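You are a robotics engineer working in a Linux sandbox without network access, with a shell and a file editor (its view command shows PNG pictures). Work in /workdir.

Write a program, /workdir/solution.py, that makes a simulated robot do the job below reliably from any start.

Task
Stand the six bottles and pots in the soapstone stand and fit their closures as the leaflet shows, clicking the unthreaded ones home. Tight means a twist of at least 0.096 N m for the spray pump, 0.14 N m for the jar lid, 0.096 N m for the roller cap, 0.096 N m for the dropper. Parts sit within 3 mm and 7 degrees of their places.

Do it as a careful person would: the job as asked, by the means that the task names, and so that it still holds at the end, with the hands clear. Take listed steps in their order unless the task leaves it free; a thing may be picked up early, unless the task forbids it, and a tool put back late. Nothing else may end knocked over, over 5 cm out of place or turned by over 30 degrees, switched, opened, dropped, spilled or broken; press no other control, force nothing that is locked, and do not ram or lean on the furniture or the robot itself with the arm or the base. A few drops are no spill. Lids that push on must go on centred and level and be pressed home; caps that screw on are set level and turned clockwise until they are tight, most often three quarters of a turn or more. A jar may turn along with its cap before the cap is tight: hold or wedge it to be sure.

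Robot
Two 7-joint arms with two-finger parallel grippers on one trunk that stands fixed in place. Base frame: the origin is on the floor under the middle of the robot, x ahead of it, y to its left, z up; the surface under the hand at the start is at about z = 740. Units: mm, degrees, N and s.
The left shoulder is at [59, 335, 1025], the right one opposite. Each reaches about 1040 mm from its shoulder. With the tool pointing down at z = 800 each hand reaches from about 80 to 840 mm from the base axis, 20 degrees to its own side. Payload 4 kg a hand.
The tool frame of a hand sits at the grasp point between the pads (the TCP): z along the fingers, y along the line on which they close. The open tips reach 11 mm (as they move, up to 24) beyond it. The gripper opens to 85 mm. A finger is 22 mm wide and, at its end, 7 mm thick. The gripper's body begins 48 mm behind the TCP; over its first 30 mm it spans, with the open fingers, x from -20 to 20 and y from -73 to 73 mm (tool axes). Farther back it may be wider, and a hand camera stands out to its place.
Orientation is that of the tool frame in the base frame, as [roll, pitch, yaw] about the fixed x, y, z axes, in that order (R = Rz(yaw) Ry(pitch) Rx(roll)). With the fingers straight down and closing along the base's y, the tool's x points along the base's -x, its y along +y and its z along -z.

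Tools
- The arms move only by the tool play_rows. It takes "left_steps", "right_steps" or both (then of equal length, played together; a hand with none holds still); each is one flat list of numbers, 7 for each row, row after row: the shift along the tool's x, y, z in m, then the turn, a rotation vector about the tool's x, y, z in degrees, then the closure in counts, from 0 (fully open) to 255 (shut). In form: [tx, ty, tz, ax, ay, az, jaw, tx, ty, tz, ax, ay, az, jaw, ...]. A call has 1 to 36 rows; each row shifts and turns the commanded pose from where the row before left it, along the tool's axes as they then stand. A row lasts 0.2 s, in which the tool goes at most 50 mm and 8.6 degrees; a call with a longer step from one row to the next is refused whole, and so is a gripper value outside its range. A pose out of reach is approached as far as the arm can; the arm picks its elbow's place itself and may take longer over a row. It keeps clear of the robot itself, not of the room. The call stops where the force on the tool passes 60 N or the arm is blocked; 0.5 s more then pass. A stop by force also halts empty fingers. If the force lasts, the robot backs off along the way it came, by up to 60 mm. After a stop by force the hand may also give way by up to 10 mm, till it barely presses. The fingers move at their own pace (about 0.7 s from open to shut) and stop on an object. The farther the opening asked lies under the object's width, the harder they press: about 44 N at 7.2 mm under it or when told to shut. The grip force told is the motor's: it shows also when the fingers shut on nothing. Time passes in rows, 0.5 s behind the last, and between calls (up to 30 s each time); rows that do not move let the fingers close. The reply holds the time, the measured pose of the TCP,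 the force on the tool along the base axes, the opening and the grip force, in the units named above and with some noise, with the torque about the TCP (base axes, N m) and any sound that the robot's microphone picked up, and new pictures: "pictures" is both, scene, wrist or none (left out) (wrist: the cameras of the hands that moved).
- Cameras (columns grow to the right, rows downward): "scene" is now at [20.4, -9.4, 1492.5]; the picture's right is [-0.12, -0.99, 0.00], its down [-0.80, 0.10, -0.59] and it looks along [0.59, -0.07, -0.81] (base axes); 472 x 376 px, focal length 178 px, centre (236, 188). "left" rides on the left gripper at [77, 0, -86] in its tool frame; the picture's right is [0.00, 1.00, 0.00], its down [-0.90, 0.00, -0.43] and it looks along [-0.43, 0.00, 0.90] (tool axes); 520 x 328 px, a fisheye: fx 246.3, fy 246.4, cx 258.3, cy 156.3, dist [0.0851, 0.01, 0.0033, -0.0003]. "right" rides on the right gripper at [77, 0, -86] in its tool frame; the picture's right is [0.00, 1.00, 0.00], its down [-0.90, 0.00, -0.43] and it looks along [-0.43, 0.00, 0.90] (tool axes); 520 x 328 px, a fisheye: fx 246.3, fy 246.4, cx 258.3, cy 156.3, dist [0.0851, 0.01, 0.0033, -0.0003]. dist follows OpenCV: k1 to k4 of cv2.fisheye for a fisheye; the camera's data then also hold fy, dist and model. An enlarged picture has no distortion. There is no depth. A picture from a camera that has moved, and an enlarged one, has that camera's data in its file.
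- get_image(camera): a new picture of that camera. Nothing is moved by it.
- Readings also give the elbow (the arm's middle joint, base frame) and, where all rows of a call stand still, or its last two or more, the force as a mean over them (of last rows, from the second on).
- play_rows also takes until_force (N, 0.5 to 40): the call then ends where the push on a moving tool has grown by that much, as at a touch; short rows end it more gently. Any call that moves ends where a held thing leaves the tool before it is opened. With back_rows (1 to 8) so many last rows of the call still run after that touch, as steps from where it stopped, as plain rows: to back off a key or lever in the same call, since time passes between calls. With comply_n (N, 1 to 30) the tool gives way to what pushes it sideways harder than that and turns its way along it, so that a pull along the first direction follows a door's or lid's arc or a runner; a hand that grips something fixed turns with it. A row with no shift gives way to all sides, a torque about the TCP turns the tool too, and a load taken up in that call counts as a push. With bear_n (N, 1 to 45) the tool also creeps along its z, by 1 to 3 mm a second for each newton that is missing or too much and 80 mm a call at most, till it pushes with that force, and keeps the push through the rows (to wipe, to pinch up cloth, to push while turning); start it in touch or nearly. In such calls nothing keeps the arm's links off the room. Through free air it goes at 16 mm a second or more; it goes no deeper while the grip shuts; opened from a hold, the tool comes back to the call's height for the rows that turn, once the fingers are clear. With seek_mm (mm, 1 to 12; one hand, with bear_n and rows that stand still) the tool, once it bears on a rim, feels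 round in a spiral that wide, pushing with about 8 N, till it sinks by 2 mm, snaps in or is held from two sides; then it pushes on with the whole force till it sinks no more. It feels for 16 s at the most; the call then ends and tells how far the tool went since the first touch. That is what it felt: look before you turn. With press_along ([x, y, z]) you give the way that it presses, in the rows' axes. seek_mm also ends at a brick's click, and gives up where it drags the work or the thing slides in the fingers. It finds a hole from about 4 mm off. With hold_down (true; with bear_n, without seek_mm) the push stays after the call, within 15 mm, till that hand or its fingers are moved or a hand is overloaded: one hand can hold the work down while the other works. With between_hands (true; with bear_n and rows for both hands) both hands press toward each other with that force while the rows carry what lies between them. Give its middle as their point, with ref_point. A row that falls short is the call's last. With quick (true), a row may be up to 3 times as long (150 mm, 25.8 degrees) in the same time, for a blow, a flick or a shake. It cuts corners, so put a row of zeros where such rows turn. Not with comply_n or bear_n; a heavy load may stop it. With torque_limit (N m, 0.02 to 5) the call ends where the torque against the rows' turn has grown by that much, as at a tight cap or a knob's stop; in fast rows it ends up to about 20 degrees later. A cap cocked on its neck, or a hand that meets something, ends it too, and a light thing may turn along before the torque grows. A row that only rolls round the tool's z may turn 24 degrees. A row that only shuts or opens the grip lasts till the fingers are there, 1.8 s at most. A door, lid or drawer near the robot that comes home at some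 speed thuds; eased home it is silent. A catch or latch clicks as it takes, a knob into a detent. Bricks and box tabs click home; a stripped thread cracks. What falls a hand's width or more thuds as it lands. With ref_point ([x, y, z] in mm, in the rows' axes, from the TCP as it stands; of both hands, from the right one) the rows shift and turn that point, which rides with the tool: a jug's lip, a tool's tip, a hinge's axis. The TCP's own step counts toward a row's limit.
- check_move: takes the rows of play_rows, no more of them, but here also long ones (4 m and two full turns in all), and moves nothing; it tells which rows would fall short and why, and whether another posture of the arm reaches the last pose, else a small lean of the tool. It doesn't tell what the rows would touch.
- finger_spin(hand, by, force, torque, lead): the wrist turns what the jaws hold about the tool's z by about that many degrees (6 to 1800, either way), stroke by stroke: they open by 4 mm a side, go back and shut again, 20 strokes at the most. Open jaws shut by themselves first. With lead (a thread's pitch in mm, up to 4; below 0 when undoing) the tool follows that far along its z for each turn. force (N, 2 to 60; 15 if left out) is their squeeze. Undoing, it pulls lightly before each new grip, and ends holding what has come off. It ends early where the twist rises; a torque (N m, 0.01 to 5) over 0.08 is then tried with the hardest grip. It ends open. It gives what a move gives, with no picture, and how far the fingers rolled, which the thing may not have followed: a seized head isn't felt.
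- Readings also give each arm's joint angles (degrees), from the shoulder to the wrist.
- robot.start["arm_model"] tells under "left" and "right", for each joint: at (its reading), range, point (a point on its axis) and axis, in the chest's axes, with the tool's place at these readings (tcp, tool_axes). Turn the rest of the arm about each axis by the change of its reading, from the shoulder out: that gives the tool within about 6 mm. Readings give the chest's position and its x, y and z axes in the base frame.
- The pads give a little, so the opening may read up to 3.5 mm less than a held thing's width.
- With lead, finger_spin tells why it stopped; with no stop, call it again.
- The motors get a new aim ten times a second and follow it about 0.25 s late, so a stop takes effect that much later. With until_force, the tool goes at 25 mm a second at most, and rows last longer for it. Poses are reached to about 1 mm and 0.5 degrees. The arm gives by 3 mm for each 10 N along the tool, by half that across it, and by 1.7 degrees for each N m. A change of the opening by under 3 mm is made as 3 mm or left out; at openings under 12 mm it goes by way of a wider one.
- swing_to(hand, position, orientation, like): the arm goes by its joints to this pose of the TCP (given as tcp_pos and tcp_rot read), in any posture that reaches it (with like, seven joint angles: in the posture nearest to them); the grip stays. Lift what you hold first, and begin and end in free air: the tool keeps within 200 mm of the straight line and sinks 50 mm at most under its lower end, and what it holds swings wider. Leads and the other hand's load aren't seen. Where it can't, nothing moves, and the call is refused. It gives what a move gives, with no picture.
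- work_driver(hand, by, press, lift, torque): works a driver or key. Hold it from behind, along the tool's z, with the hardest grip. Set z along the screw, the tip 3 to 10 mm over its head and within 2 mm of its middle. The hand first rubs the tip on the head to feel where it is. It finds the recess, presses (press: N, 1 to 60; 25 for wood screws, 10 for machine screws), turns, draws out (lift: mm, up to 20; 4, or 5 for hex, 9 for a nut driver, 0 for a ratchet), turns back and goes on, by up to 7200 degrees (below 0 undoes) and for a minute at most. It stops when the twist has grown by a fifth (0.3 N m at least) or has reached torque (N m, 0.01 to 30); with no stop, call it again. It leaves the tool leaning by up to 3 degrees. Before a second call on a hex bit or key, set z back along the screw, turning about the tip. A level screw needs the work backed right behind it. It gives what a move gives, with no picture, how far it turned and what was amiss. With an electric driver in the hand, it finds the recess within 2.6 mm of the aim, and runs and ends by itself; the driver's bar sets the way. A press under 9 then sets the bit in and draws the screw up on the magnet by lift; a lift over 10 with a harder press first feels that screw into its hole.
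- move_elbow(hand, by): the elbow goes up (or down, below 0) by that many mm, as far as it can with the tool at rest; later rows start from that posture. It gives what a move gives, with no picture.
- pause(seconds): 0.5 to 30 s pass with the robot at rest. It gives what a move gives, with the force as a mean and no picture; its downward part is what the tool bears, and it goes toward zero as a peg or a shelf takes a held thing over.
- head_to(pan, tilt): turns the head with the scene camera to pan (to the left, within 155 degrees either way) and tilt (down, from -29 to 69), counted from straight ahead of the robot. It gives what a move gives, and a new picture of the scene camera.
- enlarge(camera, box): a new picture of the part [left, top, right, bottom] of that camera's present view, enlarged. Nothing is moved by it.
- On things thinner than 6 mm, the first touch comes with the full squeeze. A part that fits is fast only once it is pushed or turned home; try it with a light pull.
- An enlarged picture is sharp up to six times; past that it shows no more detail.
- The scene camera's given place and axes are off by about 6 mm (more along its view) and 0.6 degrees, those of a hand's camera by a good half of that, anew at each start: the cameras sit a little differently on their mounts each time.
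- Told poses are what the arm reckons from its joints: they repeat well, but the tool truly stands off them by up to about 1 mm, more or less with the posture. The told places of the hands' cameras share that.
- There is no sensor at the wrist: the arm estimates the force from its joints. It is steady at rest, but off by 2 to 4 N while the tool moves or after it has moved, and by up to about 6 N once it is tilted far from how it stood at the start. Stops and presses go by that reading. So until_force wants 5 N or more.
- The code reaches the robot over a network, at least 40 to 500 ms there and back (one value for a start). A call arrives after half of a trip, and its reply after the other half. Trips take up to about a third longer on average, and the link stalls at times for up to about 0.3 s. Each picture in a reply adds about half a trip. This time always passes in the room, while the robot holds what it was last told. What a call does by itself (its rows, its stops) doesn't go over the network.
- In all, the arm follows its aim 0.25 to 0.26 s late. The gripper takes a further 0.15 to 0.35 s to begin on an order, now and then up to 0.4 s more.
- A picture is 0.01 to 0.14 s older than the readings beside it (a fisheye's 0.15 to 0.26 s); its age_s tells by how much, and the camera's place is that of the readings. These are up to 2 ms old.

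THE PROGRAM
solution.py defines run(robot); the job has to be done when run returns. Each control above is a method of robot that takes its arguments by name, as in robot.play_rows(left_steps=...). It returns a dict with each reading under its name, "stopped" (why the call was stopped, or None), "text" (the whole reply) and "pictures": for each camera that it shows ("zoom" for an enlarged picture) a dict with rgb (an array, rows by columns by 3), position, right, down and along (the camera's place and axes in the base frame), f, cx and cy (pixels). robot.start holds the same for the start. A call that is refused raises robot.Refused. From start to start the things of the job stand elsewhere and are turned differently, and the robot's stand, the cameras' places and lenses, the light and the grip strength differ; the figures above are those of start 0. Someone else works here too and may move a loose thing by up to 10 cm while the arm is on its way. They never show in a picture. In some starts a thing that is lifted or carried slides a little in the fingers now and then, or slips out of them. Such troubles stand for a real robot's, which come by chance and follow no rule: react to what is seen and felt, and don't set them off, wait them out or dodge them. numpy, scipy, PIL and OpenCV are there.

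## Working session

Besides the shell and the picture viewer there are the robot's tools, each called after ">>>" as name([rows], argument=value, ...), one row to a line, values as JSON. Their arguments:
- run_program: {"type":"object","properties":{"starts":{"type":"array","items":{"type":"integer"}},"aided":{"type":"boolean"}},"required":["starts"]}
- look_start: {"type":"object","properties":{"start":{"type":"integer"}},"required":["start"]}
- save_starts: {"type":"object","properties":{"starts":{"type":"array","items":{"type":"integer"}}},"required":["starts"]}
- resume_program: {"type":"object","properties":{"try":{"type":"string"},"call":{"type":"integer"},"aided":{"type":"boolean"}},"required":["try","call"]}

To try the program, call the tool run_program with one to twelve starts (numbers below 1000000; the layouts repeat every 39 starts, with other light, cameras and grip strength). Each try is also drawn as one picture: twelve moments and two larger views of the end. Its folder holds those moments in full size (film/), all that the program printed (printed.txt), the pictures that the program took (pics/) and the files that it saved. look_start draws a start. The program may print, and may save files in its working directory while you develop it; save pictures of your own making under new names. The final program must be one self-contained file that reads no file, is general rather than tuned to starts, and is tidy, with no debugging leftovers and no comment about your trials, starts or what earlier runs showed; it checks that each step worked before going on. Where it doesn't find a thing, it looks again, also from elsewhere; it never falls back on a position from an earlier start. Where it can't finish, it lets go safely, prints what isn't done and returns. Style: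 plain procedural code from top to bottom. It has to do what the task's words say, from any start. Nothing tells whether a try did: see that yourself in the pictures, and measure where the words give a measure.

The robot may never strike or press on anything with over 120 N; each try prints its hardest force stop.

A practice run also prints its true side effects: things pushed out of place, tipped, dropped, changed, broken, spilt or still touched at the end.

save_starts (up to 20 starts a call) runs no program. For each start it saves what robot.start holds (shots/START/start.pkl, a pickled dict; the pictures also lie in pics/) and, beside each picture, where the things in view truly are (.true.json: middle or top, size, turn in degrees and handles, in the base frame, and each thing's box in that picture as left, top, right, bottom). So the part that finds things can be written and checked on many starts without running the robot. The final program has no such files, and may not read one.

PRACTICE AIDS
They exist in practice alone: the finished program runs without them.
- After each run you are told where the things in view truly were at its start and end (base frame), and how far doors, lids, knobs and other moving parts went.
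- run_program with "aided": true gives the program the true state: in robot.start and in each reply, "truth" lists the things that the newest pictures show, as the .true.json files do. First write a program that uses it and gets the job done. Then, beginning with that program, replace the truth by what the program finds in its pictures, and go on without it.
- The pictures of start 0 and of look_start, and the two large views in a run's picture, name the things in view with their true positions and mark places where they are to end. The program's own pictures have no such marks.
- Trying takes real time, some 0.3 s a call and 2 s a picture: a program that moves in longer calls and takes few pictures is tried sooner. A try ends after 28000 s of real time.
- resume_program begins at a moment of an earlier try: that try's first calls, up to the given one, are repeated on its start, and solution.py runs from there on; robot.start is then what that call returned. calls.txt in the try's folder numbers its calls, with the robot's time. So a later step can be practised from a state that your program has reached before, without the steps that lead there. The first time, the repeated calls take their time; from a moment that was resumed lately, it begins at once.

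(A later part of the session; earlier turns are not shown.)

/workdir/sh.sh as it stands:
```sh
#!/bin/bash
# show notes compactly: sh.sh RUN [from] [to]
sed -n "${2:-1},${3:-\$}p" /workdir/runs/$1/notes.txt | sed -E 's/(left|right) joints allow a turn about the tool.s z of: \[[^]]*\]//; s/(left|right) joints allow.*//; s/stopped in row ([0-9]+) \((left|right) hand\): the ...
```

```bash
cd /workdir; W=200 ./sh.sh 016_start4 | head -24; echo; W=220 ./sh.sh 016_start11 | grep -v -E "last look|arrive|grip |hold |seat " | sed -n 1,48p
```

```text
16 36s v4 inspect rose water bottle 0.61 <[773. 205.6 758.2] t89.9> (0.61 0.61)
16 36s v4 plan rose water bottle l c3.7 w36 pl13 pick20 put20 tipz56
20 46s v5 last look rose water bottle 0.52 [0.19 0.04 -0.07] [0.02 -0.05 -0.01]
21 49s v5 arrive [-0.52 0.57 0.91] [0.22 0.09 0.41]
22 51s v5 grip rose water bottle 36.00 35.90 19.90 (-0.70 -0.60 -0.80)
25 54s v6 hold rose water bottle 0.46 0.46 [-0.77 0.02 -0.48] [0.03 0.03 -0.06] 35.90
28 62s v6 REFUSED [28. 22.1 0.7 93. 48.6 41. -38.4] [25.64 30.66 -0.96 100.92 97.87 1.78 -47.99]
29 71s v6 ROWS [24.1 30.6 -2.9 100.7 82.9 2.1 -32.6] None
29 71s v6 REFUSED [24.1 30.6 -2.9 100.7 82.9 2.1 -32.6] [25.22 39.09 0.01 109.28 146.55 -38.33 -57.43]
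30 86s v6 ROWS [-13.4 62. -66.9 108.1 51.2 46.4 46.7] None
32 87s v7 hold rose water bottle 0.38 0.38 [0.79 -0.03 0.31] [0.06 0.12 -0.12] 35.90
34 91s v7 put down True [0.12 -0.15 0.6 ]
36 94s v7 SETBACK rose water bottle the left hand can't look at [398. 59. 758.]
36 94s v7 PRINT Setback: the left hand can't look at [398. 59. 758.].
38 99s v7 SETBACK rose water bottle the left hand can't look at [398. 59. 758.]
38 99s v7 PRINT Setback: the left hand can't look at [398. 59. 758.].
40 105s v7 SETBACK rose water bottle the left hand can't look at [398. 59. 758.]
40 105s v7 PRINT Setback: the left hand can't look at [398. 59. 758.].
40 105s v7 SETBACK rose water bottle the left hand can't look at [398. 59. 758.]
40 105s v7 PRINT Setback: the left hand can't look at [398. 59. 758.].
40 105s v7 SETBACK rose water bottle the left hand can't look at [398. 59. 758.]
40 105s v7 PRINT Setback: the left hand can't look at [398. 59. 758.].
40 105s v7 SETBACK rose water bottle the left hand can't look at [398. 59. 758.]
40 105s v7 PRINT Setback: the left hand can't look at [398. 59. 758.].

14 26s v4 inspect powder shaker 0.66 <[441.7 -417.3 761.4] t90.2> (0.66 0.66)
14 26s v4 plan powder shaker r c1.2 w42 pl13 pick0 put0 tipz30
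28 52s v7 put down True [-0.12 0.63 -0.44]
42 70s v11 inspect powder shaker 0.68 <[415.4 -429.5 760.9] t89.9> (0.68 0.68)
42 70s v11 plan powder shaker r c8.2 w42 pl13 pick60 put30 tipz18
57 99s v13 REFUSED [-0.5 20.7 -17.2 127.5 -82.8 -27.1 -3.7] [-18.07 19. -6.74 118.07 -56.56 21.87 -27.39]
58 102s v13 ROWS [-6.8 18.5 7.2 118.4 -62.4 25.8 -22.5] None
64 112s v14 put down True [-0. 0.75 -0.36]
79 133s v18 inspect powder shaker 0.76 <[400.8 -405.6 739.8] t0.1> (0.76 0.76)
79 133s v18 plan powder shaker r c1.3 w42 pl13 pick0 put0 tipz17 None
95 160s v21 down [-0.03 0.01 -0.38] [1.3 0.2 1.4] 42.00 False
108 172s v24 seated powder shaker 0.84 (0.55 -0.13 0.30) -0.09
120 186s v28 inspect kohl pot 0.59 <[733.1 -371.9 749.5] t0.1> (0.59 0.59)
120 186s v28 plan kohl pot r c3.9 w30 pl13 pick0 put0 tipz16 None
136 220s v31 down [-0.3 -0.34 -0.21] [0.5 -1. 1.7] 30.00 False
147 232s v34 seated kohl pot 0.53 (0.74 -0.33 0.32) 0.18
161 249s v38 inspect kohl stick 0.57 <[677.9 -425.7 758.8] t93.4> (0.57 0.57)
161 249s v38 plan kohl stick None
161 249s v38 plan kohl stick nudge r [7. 41. 0.] lean 0
166 267s v38 nudged kohl stick [7.29 41.36 0. ] [7.8 42.81 1.41]
179 283s v42 inspect kohl stick -0.05 <[676.4 -393.5 757.1] t90.0> (-0.35 -0.05)
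194 304s v47 hunt kohl stick <[668.7 -396.7 758.6] t93.5> ()
206 317s v51 inspect kohl stick 0.61 <[668.9 -397.1 758.9] t93.4> (0.61 0.61)
206 317s v51 plan kohl stick None
206 317s v51 plan kohl stick nudge r [-32. -27. 0.] lean 0
211 331s v51 nudged kohl stick [-32.17 -27. 0. ] [-32.92 -28.16 0.91]
224 345s v55 inspect kohl stick 0.59 <[640.6 -364.7 759. ] t93.8> (-0.40 0.59)
224 345s v55 plan kohl stick r c5.4 w14 pl13 pick16 put20 tipz38
238 372s v58 put down True [0.24 0.18 0.42]
252 387s v62 inspect kohl stick 0.64 <[610.8 -324.9 759. ] t93.6> (0.64 0.64)
252 387s v62 plan kohl stick r c10.7 w14 pl13 pick54 put40 tipz32 None
269 422s v66 down [0.74 0.76 1.54] [-2.1 0.2 1.4] 14.40 False
270 423s v66 press 9 [0. 0.6 -0.8] [-2.5 -1.8 10.5] False left_mean force: [1.21, -0.69, 1.75] / right_mean force: [-2.67, -0.64, 7.22] / 
271 424s v66 press 15 [0.3 0.5 -1.8] [-1.6 -2. 13.6] False left_mean force: [1.21, -0.7, 1.74] / right_mean force: [-2.27, -1.67, 12.41] / 
271 424s v66 pressed [1.15 1.27 -0.29] [-1.6 -2. 13.6] 14.40 False
273 428s v66 SETBACK kohl stick the right hand did not get there: None
273 428s v66 PRINT Setback: the right hand did not get there: None.
283 442s v69 seated kohl stick 0.46 (1.30 1.02 0.15) 
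283 442s v69 upright kohl stick right 0.00 0 [26. 34. -0. 90. 0. 56. 44.]
287 453s v69 press 9 [0.4 0.2 -0.3] [-0.8 -0.3 9.3] False left_mean force: [-0.72, -1.89, 2.01] / right_mean force: [-0.83, -0.26, 7.38] / 
288 454s v69 press 15 [1.3 0.5 -0.4] [-0.8 -1. 14.8] False left_mean force: [-0.71, -1.93, 2.0] / right_mean force: [-0.79, -0.76, 13.48] / 
289 455s v69 press 22 [2.5 1.2 -1.3] [-1.4 -1.2 18.9] False left_mean force: [-0.69, -1.91, 2.02] / right_mean force: [-1.2, -0.99, 17.83] / 
290 456s v69 press 30 [2.6 1.3 -1.5] [-2.4 -2.1 29.4] False left_mean force: [-0.7, -1.91, 2.06] / right_mean force: [-2.45, -2.1, 27.75] / 
291 458s v69 press 38 [3.1 1.6 -1.4] [-4.5 -3.3 38.1] False left_mean force: [-0.74, -1.92, 2.06] / right_mean force: [-4.36, -3.02, 36.39] / 
292 459s v69 press 45 [4.2 2.1 -1.4] [-4.9 -4.4 44.3] False left_mean force: [-0.74, -1.91, 2.08] / right_mean force: [-5.1, -4.25, 42.88] / 
293 460s v69 SETBACK kohl stick the right hand did not get there: None
293 460s v69 PRINT Setback: the right hand did not get there: None.
303 475s v72 seated kohl stick 0.49 (0.62 1.24 0.13) 
```

```bash
cd /workdir; ls; wc -l src/*.py; cat src/k_job.py
```

```text
__pycache__
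dbg.py
dev.py
ed.py
fake.py
found
lib.py
lib0.py
mk.sh
mos.py
old
par.sh
part.sh
pics
res.sh
runs
sh.sh
shapefit.py
shots
solution.py
src
start0
t1.py
t10.py
t11.py
t12.py
t13.py
t14.py
t15.py
t16.py
t17.py
t18.py
t19.py
t2.py
t20.py
t21.py
t22.py
t23.py
t24.py
t25.py
t26.py
t27.py
t28.py
t29.py
t3.py
t30.py
t31.py
t4.py
t40.py
t41.py
t42.py
t43.py
t44.py
t45.py
t46.py
t47.py
t48.py
t5.py
t6.py
t7.py
t8.py
t9.py
tab.py
x1.py
x2.py
x3.py
x4.py
x5.py
x6.py
x7.py
xlib.py
   162 src/a_kin.py
   242 src/b_shapes.py
   239 src/c_motion.py
    92 src/d_camera.py
    82 src/e_room.py
   160 src/f_edges.py
   278 src/g_find.py
   125 src/g_look.py
   181 src/h_track.py
   247 src/i_plan.py
   165 src/j_hands.py
   303 src/k_job.py
  2276 total


def home(name):
    """Where a part belongs."""
    if name in POCKETS:
        return POSES["stand"] @ frame(np.eye(3), [*POCKETS[name], -STAND["depth"]])
    return POSES[SEATS[name][0]] @ frame(np.eye(3), UP * SEATS[name][1])


def base_of(name):
    return name if name in POCKETS else base_of(SEATS[name][0])


def entry(name):
    """How high over its place a part is clear of what it goes into or over."""
    if name in POCKETS:
        return STAND["depth"]
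    tops = [placed(POSES[part], UP * PARTS[part]["height"])[2] for part in DONE if base_of(part) == base_of(name)]
    return max(tops) - home(name)[2, 3]


def misfit(name):
    """How far a part is beside its place and over it, and how much it leans."""
    offset = bounds(name, POSES[name])[0] - bounds(name, home(name))[0]
    return np.linalg.norm(offset[:2]), offset[2], angle_between(POSES[name][:3, 2], UP)


def is_on_seat(name):
    """Whether a part sits squarely in its pocket or on its neck, home or not."""
    if name not in POSES:
        return False
    aside, above, tilt = misfit(name)
    return aside < 3.5 and -4 < above < (3 if name in POCKETS else 10) and tilt < 8


def plan_fitting(name):
    """The move that takes a part straight to its place, or None."""
    if name not in SLEEVED and angle_between(POSES[name][:3, 2], UP) > 20:
        return None
    goals = home(name)[None] if name in LABELLED else spun(home(name), 4 if name in POCKETS else 24)
    return plan_move(name, goals, 95 if name in SLEEVED else 32, entry(name) + 20)


def plan_detour(name):
    """A move that leaves a part where it can be taken on from: to its place, or else to be stood up; or None."""
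    here = POSES[name]
    for lying in (False, True):
        for plan in parkings(name, lying):
            POSES[name] = plan["rest"]
            onward = next(parkings(name, False), None) if lying and name not in SLEEVED else plan_fitting(name)
            POSES[name] = here
            if onward:
                return plan
    return None


def make_room(name):
    """Put a loose neighbour that is in the way somewhere else, or else push the part itself; False if neither can be done."""
    skin, ease = placed(POSES[name], PARTS[name]["skin"]), grip_ease(name, POSES[name])
    gaps = {part: prism_distance(skin, np.array(part_prisms(part, POSES[part]))).min()
            for part in GRIPS if part in POSES and part not in DONE and part != name}
    for part in sorted(gaps, key=gaps.get):
        if gaps[part] < 70 and grip_ease(name, POSES[name], [part]) > 2 * ease + 0.3:
            locate(part)
            plan = next(itertools.chain(parkings(part, False), parkings(part, True)), None)
            if plan:
                note("plan", name, "moves " + part)
                park(part, plan)
                locate(part)
                return True
    plan = plan_nudge(name)
    if plan:
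        note("plan", name, f"nudge {plan['hand'][0]} {plan['push'].round()} lean {lean_of(plan['start']):.0f}")
        nudge(name, plan)
    return plan is not None


def fetch(name):
    """Get a part into a hand and over its place, putting it down on the way to grip it anew if need be."""
    for _ in range(6):
        locate(name)
        plan = plan_fitting(name)
        detour = None if plan else plan_detour(name)
        note("plan", name, plan and describe(plan), detour and describe(detour))
        if plan:
            take(name, plan, entry(name) + 20)
            return plan["hand"]
        if detour:
            park(name, detour)
        elif not make_room(name):
            break
    raise Setback(f"there is no way to grip the {name}")


def look_at_seat(hand, name):
    """From over its place, see how a part sits in the hand and where its place is."""
    if name in POCKETS:
        host, loose = "stand", (2, 2, 0.2, 0.02, 0.02, 0.3)
        view = check_hold(hand, corners(shifted(home(name), UP * STAND["depth"]), (60, 60)))
    else:
        host, loose = SEATS[name][0], (1, 1, 0.2, 0.2, 0.2, 0.5)
        view = check_hold(hand, ball(*bounds(host, POSES[host])))
    seen = fit(host, POSES[host], [view], (3, 2, 1.2), loose)
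    note("seat", name, support(host, seen, [view]), seen[:3, 3] - POSES[host][:3, 3], turn_between(POSES[host], seen))
    POSES[host] = seen


def aim(hand, height):
    """The tool pose that has the part in the hand some height over its place, turned as little as can be."""
    name, held = HELD[hand]
    now, goal = tool(hand) @ held, home(name)
    if PARTS[name]["square"]:
        goal = max(spun(goal, 4), key=lambda option: option[:3, 0] @ now[:3, 0])
    else:
        goal = goal @ frame(turn(UP * turn_between(goal, now)[2]), [0, 0, 0])
    return shifted(goal @ inverse(held), UP * height)


def height_left(hand):
    name, held = HELD[hand]
    return float((tool(hand) @ held)[2, 3] - home(name)[2, 3])


def log_state(tag, hand):
    off = (tool(hand) @ HELD[hand][1])[:3, 3] - home(HELD[hand][0])[:3, 3] if hand in HELD else tool(hand)[:3, 3]
    note(tag, off, np.array(NOW[hand + "_wrist_force"]), width(hand), LINK["clicked"])


def lower(hand, name):
    """Let the part in the hand down into its pocket or onto its neck until it bears."""
    for force in (7, 11, 15):
        look_at_seat(hand, name)
        if height_left(hand) > entry(name) + 3 or force > 7:
            glide(hand, aim(hand, min(entry(name) + 5, height_left(hand))), 5)
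        if height_left(hand) > 32 and not feel(hand, aim(hand, 24), force, 3):
            look_at_seat(hand, name)
        feel(hand, aim(hand, -5), force, 1.5)
        log_state("down", hand)
        if height_left(hand) < (3 if name in POCKETS else 8.5):
            return
        glide(hand, shifted(tool(hand), UP * 7), 5)
    raise Setback(f"the {name} does not go in")


def press(hand, most, depth):
    """Push straight down, harder step by step up to a force, until it clicks or has sunk by some depth."""
    start, size = tool(hand), width(hand)
    for force in (9, 15, 22, 30, 38, 45):
        if force > most or LINK["clicked"] or start[2, 3] - tool(hand)[2, 3] > depth:
            break
        if hand in HELD and force == 22:
            set_jaws(hand, max(size - 8, 0))
        play(hand, np.zeros((3, 6)), bear_n=force, press_along=(-tool(hand)[2, :3]).tolist())
        note("  press", force, tool(hand)[:3, 3] - start[:3, 3], np.array(NOW[hand + "_wrist_force"]), LINK["clicked"], extra_text())


def look_seated(name):
    """See how a part sits at its place; it is forgotten if it isn't there."""
    centre, radius = bounds(name, shifted(home(name), 3 * UP))
    views = close_views(nearer_hand(centre), centre, radius + 10, 3, [name, "stand"])
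    square = level(frame(POSES[name][:3, :3], home(name)[:3, 3]))
    mouth = frame(np.eye(3), square[:3, 3] + UP * entry(name))
    cocked = [shifted(mouth @ frame(turn(turn(UP * side)[:, 0] * tilt), [0, 0, 0]) @ inverse(mouth) @ square, UP * tilt / 3.5)
              for side in range(0, 360, 45) for tilt in (14, 28)]
    best = (-1.0, None)
    for guesses_of_pose in ([POSES[name], square, shifted(square, 5 * UP), shifted(square, 10 * UP)], cocked):
        if best[0] < 2 * plausible(name):
            poses = [fit(name, pose, views, (4, 3, 2, 1.2), (3, 3, 4, 3, 3, 3)) for pose in guesses_of_pose]
            best = max([best] + [(merit(name, pose, views) - 0.003 * angle_between(pose[:3, 2], UP), pose) for pose in poses],
                       key=lambda pair: pair[0])
    score, POSES[name] = best
    note("seated", name, score, misfit(name), turn_between(home(name), POSES[name])[2] if name in POCKETS else "")
    if score < 0.8 * plausible(name):
        forget(name)
        raise Setback(f"the {name} is not in its place")


def set_in(name):
    """Bring a part to its place and leave it there, pressed home if it goes without turning."""
    hand = fetch(name)
    LINK["clicked"] = False
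    lower(hand, name)
    checkpoint("down " + name)
    if name in SEATS and not SEATS[name][2]:
        press(hand, 45 if lean_of(tool(hand)) < 25 else 15, max(height_left(hand), 0) + 3.5)
        log_state("pressed", hand)
    let_go(hand)
    look_seated(name)


def plan_upright(name, height, opening, widest):
    """Hand, pose and posture for the fingers to stand on a part's axis, and how far they can turn clockwise from there."""
    point = np.array([*bounds(name, POSES[name])[0][:2], height])
    yaws, options = np.arange(360, 0, -10), []
    for hand, lean in itertools.product(HANDS, (0, 2, 4, 6, 9)):
        tilt = turn(lean * unit(np.cross(UP, ARMS[hand]["point"][1] - point)))
        poses = np.array([backed(frame(tilt @ hand_down(yaw), point), tip_reach(opening)) for yaw in yaws])
        prisms = obstacles(skip=[part for part in [*DONE, name] if base_of(part) == base_of(name)])
        gaps = np.min([nearest(backed(poses, back), hand_points(opening + 12), prisms, 14).min(axis=1)
                       for back in (-7, 20, BACK)], axis=0)
        joints, cost = best_postures(hand, poses, angles(hand), obstacles(hand))
        for k, steps in itertools.product(np.nonzero(np.isfinite(cost))[0], range(min(2, widest // 10), widest // 10 + 1)):
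            gap = np.take(gaps, range(k, k + steps + 1 + (steps > 0)), mode="wrap").min()
            if gap > 3 and joints[k, 6] + 10 * steps < ARMS[hand]["range"][6, 1] - 35:
                options.append((cost[k] + 1.2 * lean - gap / 3 + 25 / (steps + 1), hand, poses[k], joints[k], 10 * steps))
    for _, hand, pose, near, stroke in sorted(options, key=lambda option: option[0])[:60]:
        stops = way_in(hand, pose, near, [backed(pose, BACK)])
        if stops and free_way(hand, (tool(hand), angles(hand)), stops[0], hand_clusters(opening + 12), obstacles(hand)):
            note("upright", name, hand, lean_of(pose), stroke, stops[0][1].round())
            return hand, pose, stops[0][1], stroke
    raise Setback(f"no hand gets over the {name}")


def thumb(name):
    """Press a part home with the shut fingers."""
    hand, pose, posture, _ = plan_upright(name, POSES[name][2, 3] + PARTS[name]["height"], 0, 0)
    engage(hand)
    set_jaws(hand, 0)
    travel(hand, backed(pose, BACK), posture)
    if feel(hand, backed(pose, -8), 6, 2):
        press(hand, 45, 9)
    glide(hand, backed(pose, BACK), 15)


def screw(name):
    """Turn a closure that sits on its neck until it is tight; if it jams while still high, undo it."""
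    size, pitch = 2 * PARTS[name]["radius"], 4 if PARTS[name]["radius"] > 20 else 3
    low, high = GRIPS[name][0]
    start = POSES[name][2, 3]
    hand, pose, posture, stroke = plan_upright(name, start + max(low + 4.5, high - 16), size, 120)
    engage(hand)
    set_jaws(hand, size + 12)
    travel(hand, backed(pose, BACK), posture)
    if feel(hand, pose, 9) and np.linalg.norm((tool(hand) - pose)[:3, 3]) > 3:
        raise Setback(f"the fingers met something on the way to the {name}")
    turned = stops = 0
    while stops < 2 and turned < 1500:
        reply = call("finger_spin", hand=hand, by=stroke, lead=pitch, force=15, torque=1.8 * SEATS[name][2])
        turned += reply["fingers rolled"]
        stops = stops + 1 if reply["stopped"] else 0
        note("  spin", reply["fingers rolled"], reply["strokes"], (inverse(pose) @ tool(hand))[:3, 3], (reply["stopped"] or "")[:30])
        sunk = np.clip(turned / 360 * pitch, 0, max(start - home(name)[2, 3], 0))
        back = shifted(pose, -UP * sunk)
        play(hand, rows_between(tool(hand), back, 10, 8))
    note("screwed", name, turned, stops)
    if stops:
        squeeze(hand, size)
        play(hand, [[0, 0, 0, 0, 0, -2]] * 2)
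        set_jaws(hand, size + 12)
    glide(hand, backed(tool(hand), BACK), 15)
    if not stops:
        raise Setback(f"the {name} does not get tight")


def install(name):
    """Bring a part home from wherever it is, and see that it is."""
    LINK["clicked"] = False
    if is_on_seat(name):
        look_seated(name)
    if not is_on_seat(name):
        set_in(name)
        if not is_on_seat(name):
            raise Setback(f"the {name} does not sit right")
    if name in SEATS and (SEATS[name][2] or not LINK["clicked"]):
        (screw if SEATS[name][2] else thumb)(name)
        look_seated(name)
    if not is_on_seat(name) or misfit(name)[1] > 2.8 and not LINK["clicked"]:
        raise Setback(f"the {name} is not home")
    POSES[name] = level(frame(POSES[name][:3, :3], [*bounds(name, POSES[name])[0][:2], home(name)[2, 3]]))
    DONE.append(name)


def is_due(name):
    """Whether a part is still to be fitted, with all that goes under it in place."""
    stack = [part for part in [*POCKETS, *SEATS] if base_of(part) == base_of(name)]
    return name not in DONE and all(part in DONE for part in stack[:stack.index(name)])


def attempt(step, *arguments):
    """Try a step; after a setback, free the hands. True if it worked."""
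    try:
        step(*arguments)
        return True
    except Setback as setback:
        print(f"Setback: {setback}.")
    try:
        recover()
    except Setback as setback:
        print(f"Setback: {setback}.")
    return False


def run(robot):
    begin(robot)
    if any(attempt(look_over, pan) for pan in (0, -12, 12)):
        for name in [*POCKETS, *SEATS] * 2:
            for _ in range(5):
                if is_due(name):
                    attempt(install, name)
    for hand in HANDS:
        attempt(rest, hand)
    undone = [name for name in [*POCKETS, *SEATS] if name not in DONE]
    print(f"Not done: {', '.join(undone)}." if undone else "All parts are in place.")
```

```bash
cd /workdir; cat src/c_motion.py
```

```text
def call(control, **arguments):
    try:
        reply = getattr(LINK["robot"], control)(**arguments)
    except LINK["robot"].Refused as refusal:
        raise Setback(f"{control} was refused: {refusal}")
    NOW.update(reply)
    if any(line.startswith("heard") and ("snap" in line or "click" in line) for line in reply["text"].splitlines()):
        LINK["clicked"] = True
    return reply


def tool(hand):
    return frame(Rotation.from_euler("xyz", NOW[hand + "_tcp_rot"], degrees=True).as_matrix(), NOW[hand + "_tcp_pos"])


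def angles(hand):
    return np.array(NOW[hand + "_joint angles"], float)


def width(hand):
    return float(np.clip(NOW[hand + "_gripper_width"], 0, 85))


def other(hand):
    return HANDS[hand == "left"]


def note_berth(hand):
    """Note where an arm stands, with a wide berth round it for the other arm to keep away from."""
    points = forward(hand, angles(hand)[None])[0][0]
    corners = [*points[[1, 3, 5]], tool(hand)[:3, 3]]
    rows = ROOM["berths"][hand] = []
    for start, end, radius in zip(corners[:-1], corners[1:], (85, 85, 125)):
        axes = Rotation.align_vectors([end - start], [UP])[0].as_matrix()
        rows.append(prism(frame(axes, start), radius, radius, -60, np.linalg.norm(end - start) + 45, radius))


def obstacles(hand=None, skip=()):
    """All that is in the way, with the other arm at its rest if a hand is named."""
    rows = [row for name, row in ROOM["fixtures"].items() if name not in skip] + (ROOM["berths"][other(hand)] if hand else [])
    for name, pose in POSES.items():
        if name not in skip:
            rows += part_prisms(name, pose)
    return np.array(rows)


def part_clusters(name, pose):
    skin = PARTS[name]["skin"]
    thirds = np.array_split(skin[np.argsort(skin[:, 2], kind="stable")], 3)
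    return placed(pose, [third[np.linspace(0, len(third) - 1, 152).astype(int)] for third in thirds])


def hand_clusters(opening, held=None):
    """Clusters of points on a hand and on what it holds, in the tool frame."""
    return np.concatenate([hand_points(opening), part_clusters(*held)]) if held else hand_points(opening)


def carried(hand):
    return hand_clusters(width(hand), HELD.get(hand))


def arm_gaps(hand, joints, prisms):
    balls = arm_balls(hand, joints)
    prisms = prisms[prisms[:, 12:15].max(axis=1) > 25]
    gaps = prism_distance(balls.reshape(-1, 3), prisms).min(axis=0).reshape(len(joints), -1)
    return gaps.min(axis=1) - 50


def path_gaps(hand, joints, clusters, prisms):
    gaps = nearest(tool_poses(hand, joints), clusters, prisms).min(axis=1)
    return np.minimum(gaps, arm_gaps(hand, joints, prisms) - 8)


def best_postures(hand, poses, near, prisms):
    """For each tool pose the handiest joint angles and a cost, which is infinite out of reach."""
    poses = np.asarray(poses)
    best, cost = np.zeros((len(poses), 7)), np.full(len(poses), np.inf)
    for swivel in (0, 22, -22, 45, -45, 70, -70):
        todo = np.nonzero(cost > abs(swivel) / 30)[0]
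        for joints, room in zip(*postures(hand, poses[todo], swivel)) if len(todo) else ():
            gap = np.full(len(todo), -1.0)
            if (room > 6).any():
                gap[room > 6] = arm_gaps(hand, joints[room > 6], prisms)
            price = (abs(swivel) / 30 + np.abs(joints - near).max(axis=1) / 120 + np.maximum(0, 20 - room) / 7
                     + np.maximum(0, 45 - gap) / 12 + np.maximum(0, 20 - np.abs(joints[:, 5])) / 12
                     + np.maximum(0, 32 - joints[:, 3]) / 6)
            better = (gap > 20) & (joints[:, 3] > 18) & (price < cost[todo])
            best[todo[better]], cost[todo[better]] = joints[better], price[better]
    return best, cost


def between(start, end, step=10.0, angle=4.0):
    """Poses along the straight way from start to end, both included."""
    twist, shift = turn_between(start, end), end[:3, 3] - start[:3, 3]
    count = int(max(1, np.ceil(np.linalg.norm(shift) / step), np.ceil(np.linalg.norm(twist) / angle)))
    return np.array([frame(start[:3, :3] @ turn(twist * share), start[:3, 3] + shift * share)
                     for share in np.linspace(0, 1, count + 1)])


def follow(hand, joints, start, end):
    """The joint angles that rows from start to end will pass through, or None where the arm can't follow."""
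    path = [np.asarray(joints, float)]
    least = min(2, joint_room(hand, path[0]) - 1.5)
    for pose in between(start, end, 12, 5)[1:]:
        joints, miss = solve_joints(hand, pose[None], path[-1][None], 6)
        if miss[0] > 1 or joint_room(hand, joints[0]) < least or joints[0, 3] < min(12, path[0][3] - 1):
            return None
        path.append(joints[0])


def play(hand, rows, **options):
    """Play rows of shift (mm) and turn (degrees); returns the last reply."""
    counts = int(round(np.clip(255 * (1 - JAWS[hand] / 85), 0, 255)))
    for at in range(0, len(rows), 36):
        steps = [float(x) for row in rows[at:at + 36] for x in (*np.divide(row[:3], 1000), *row[3:], counts)]
        reply = call("play_rows", **{hand + "_steps": steps}, **options)
        if reply["stopped"]:
            break
    return reply


def rows_between(start, end, step, angle):
    poses = between(start, end, step, angle)
    return [[*(inverse(a) @ b)[:3, 3], *turn_between(a, b)] for a, b in zip(poses[:-1], poses[1:])]


def check_arrival(hand, goal, reply):
    if reply["stopped"] or np.linalg.norm(tool(hand)[:3, 3] - goal[:3, 3]) > 4 or \
            np.linalg.norm(turn_between(tool(hand), goal)) > 3:
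        raise Setback(f"the {hand} hand did not get there: {reply['stopped']}")


def glide(hand, goal, step=40.0, angle=8.0):
    check_arrival(hand, goal, play(hand, rows_between(tool(hand), goal, step, angle)))


def feel(hand, goal, force, step=4.0):
    """Go straight toward a goal; True if something was touched on the way. The hand is left at ease."""
    if play(hand, rows_between(tool(hand), goal, step, 2), until_force=force)["stopped"]:
        return True
    short = (inverse(tool(hand)) @ goal)[:3, 3]
    if np.linalg.norm(short) > 1.5:
        play(hand, rows_between(goal, tool(hand), step, 2))
    return np.linalg.norm(short) > 1.5


def set_jaws(hand, opening):
    JAWS[hand] = opening
    return play(hand, [np.zeros(6)])


def swing(hand, joints, goal):
    """Go by the joints, in pieces so short that the arm keeps to the way that was checked."""
    start = angles(hand)
    pieces = int(np.abs(joints - start)[:6].max() // 70) + 1
    for share in np.arange(1, pieces + 1) / pieces:
        like = start + share * (joints - start)
        pose = goal if share == 1 else tool_poses(hand, like[None])[0]
        try:
            reply = call("swing_to", hand=hand, position=pose[:3, 3].tolist(), like=like.tolist(),
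                         orientation=Rotation.from_matrix(pose[:3, :3]).as_euler("xyz", True).tolist())
        except Setback:
            note("REFUSED", angles(hand), like)
            way = [tool(hand), *tool_poses(hand, np.linspace(angles(hand), like, 7)[1:-1]), pose]
            reply = play(hand, [row for a, b in zip(way[:-1], way[1:]) for row in rows_between(a, b, 30, 6)], until_force=25)
            note("ROWS", angles(hand), reply["stopped"])
        check_arrival(hand, pose, reply)


def joint_line(hand, start, end):
    coarse = tool_poses(hand, np.linspace(start, end, 9))[:, :3, 3]
    length = np.linalg.norm(np.diff(coarse, axis=0), axis=1).sum() + 2.5 * np.abs(end - start).max()
    return np.linspace(start, end, int(length / 12) + 2)


def route(hand, start, goal, clusters, prisms):
    """Legs (pose, joint angles or None for a straight line) from one (pose, joint angles) to another, or None."""
    def gap(path):
        return -1.0 if path is None else path_gaps(hand, path, clusters, prisms).min()

    margins = [min(gap(joints[None]) - 1.5, 12) for _, joints in (start, goal)]
    straight = follow(hand, start[1], start[0], goal[0]) if np.abs(goal[1] - start[1]).max() < 60 else None
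    if straight is not None and np.abs(straight[-1] - goal[1]).max() < 14 and gap(straight) > max(min(margins), 5):
        return [(goal[0], None)]
    for rise in (0, 50, 110, 180, 260):
        level = min(start[0][2, 3], goal[0][2, 3]) + rise
        tops = [shifted(pose, UP * max(0, level - pose[2, 3])) for pose, _ in (start, goal)]
        lifts = [follow(hand, joints, pose, top) for (pose, joints), top in zip((start, goal), tops)]
        if any(lift is None or gap(lift) < margin for lift, margin in zip(lifts, margins)):
            break
        if gap(joint_line(hand, lifts[0][-1], lifts[1][-1])) > 12:
            return [(tops[0], None), (tops[1], lifts[1][-1]), (goal[0], None)]
    return None


def free_way(hand, start, goal, clusters, prisms):
    """A route that leads clear of everything, by way of a stop high up if need be; or None."""
    legs = route(hand, start, goal, clusters, prisms)
    side = 1 if hand == "left" else -1
    for pose in [frame(hand_down(yaw), [420, side * y, 1080]) for y in (130, 260) for yaw in (0, 90, -90)]:
        if legs is None:
            stop = pose, postures(hand, pose[None], 0)[0][0, 0]
            last = route(hand, stop, goal, clusters, prisms)
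            first = last and route(hand, start, stop, clusters, prisms)
            legs = first and first + last
    return legs


def travel(hand, goal, posture=None):
    """Bring the hand to a pose in free air without touching anything."""
    prisms = obstacles(hand)
    if posture is None:
        posture, cost = (row[0] for row in best_postures(hand, [goal], angles(hand), prisms))
        if not np.isfinite(cost):
            raise Setback(f"the {hand} hand can't reach {goal[:3, 3].round()}")
    legs = free_way(hand, (tool(hand), angles(hand)), (goal, posture), carried(hand), prisms)
    if legs is None:
        raise Setback(f"the {hand} hand has no free way to {goal[:3, 3].round()}")
    for pose, joints in legs:
        if joints is not None:
            swing(hand, joints, pose)
        elif np.linalg.norm(pose[:3, 3] - tool(hand)[:3, 3]) > 2 or np.linalg.norm(turn_between(pose, tool(hand))) > 1:
            glide(hand, pose)


def rest(hand):
    """Take an arm out of the way, to its own side."""
    goal = frame(hand_down(0, -10), REST[hand])
    if np.linalg.norm(tool(hand)[:3, 3] - goal[:3, 3]) > 20:
        travel(hand, goal)
        note_berth(hand)


def engage(hand):
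    """Make room for a hand to work."""
    rest(other(hand))
```

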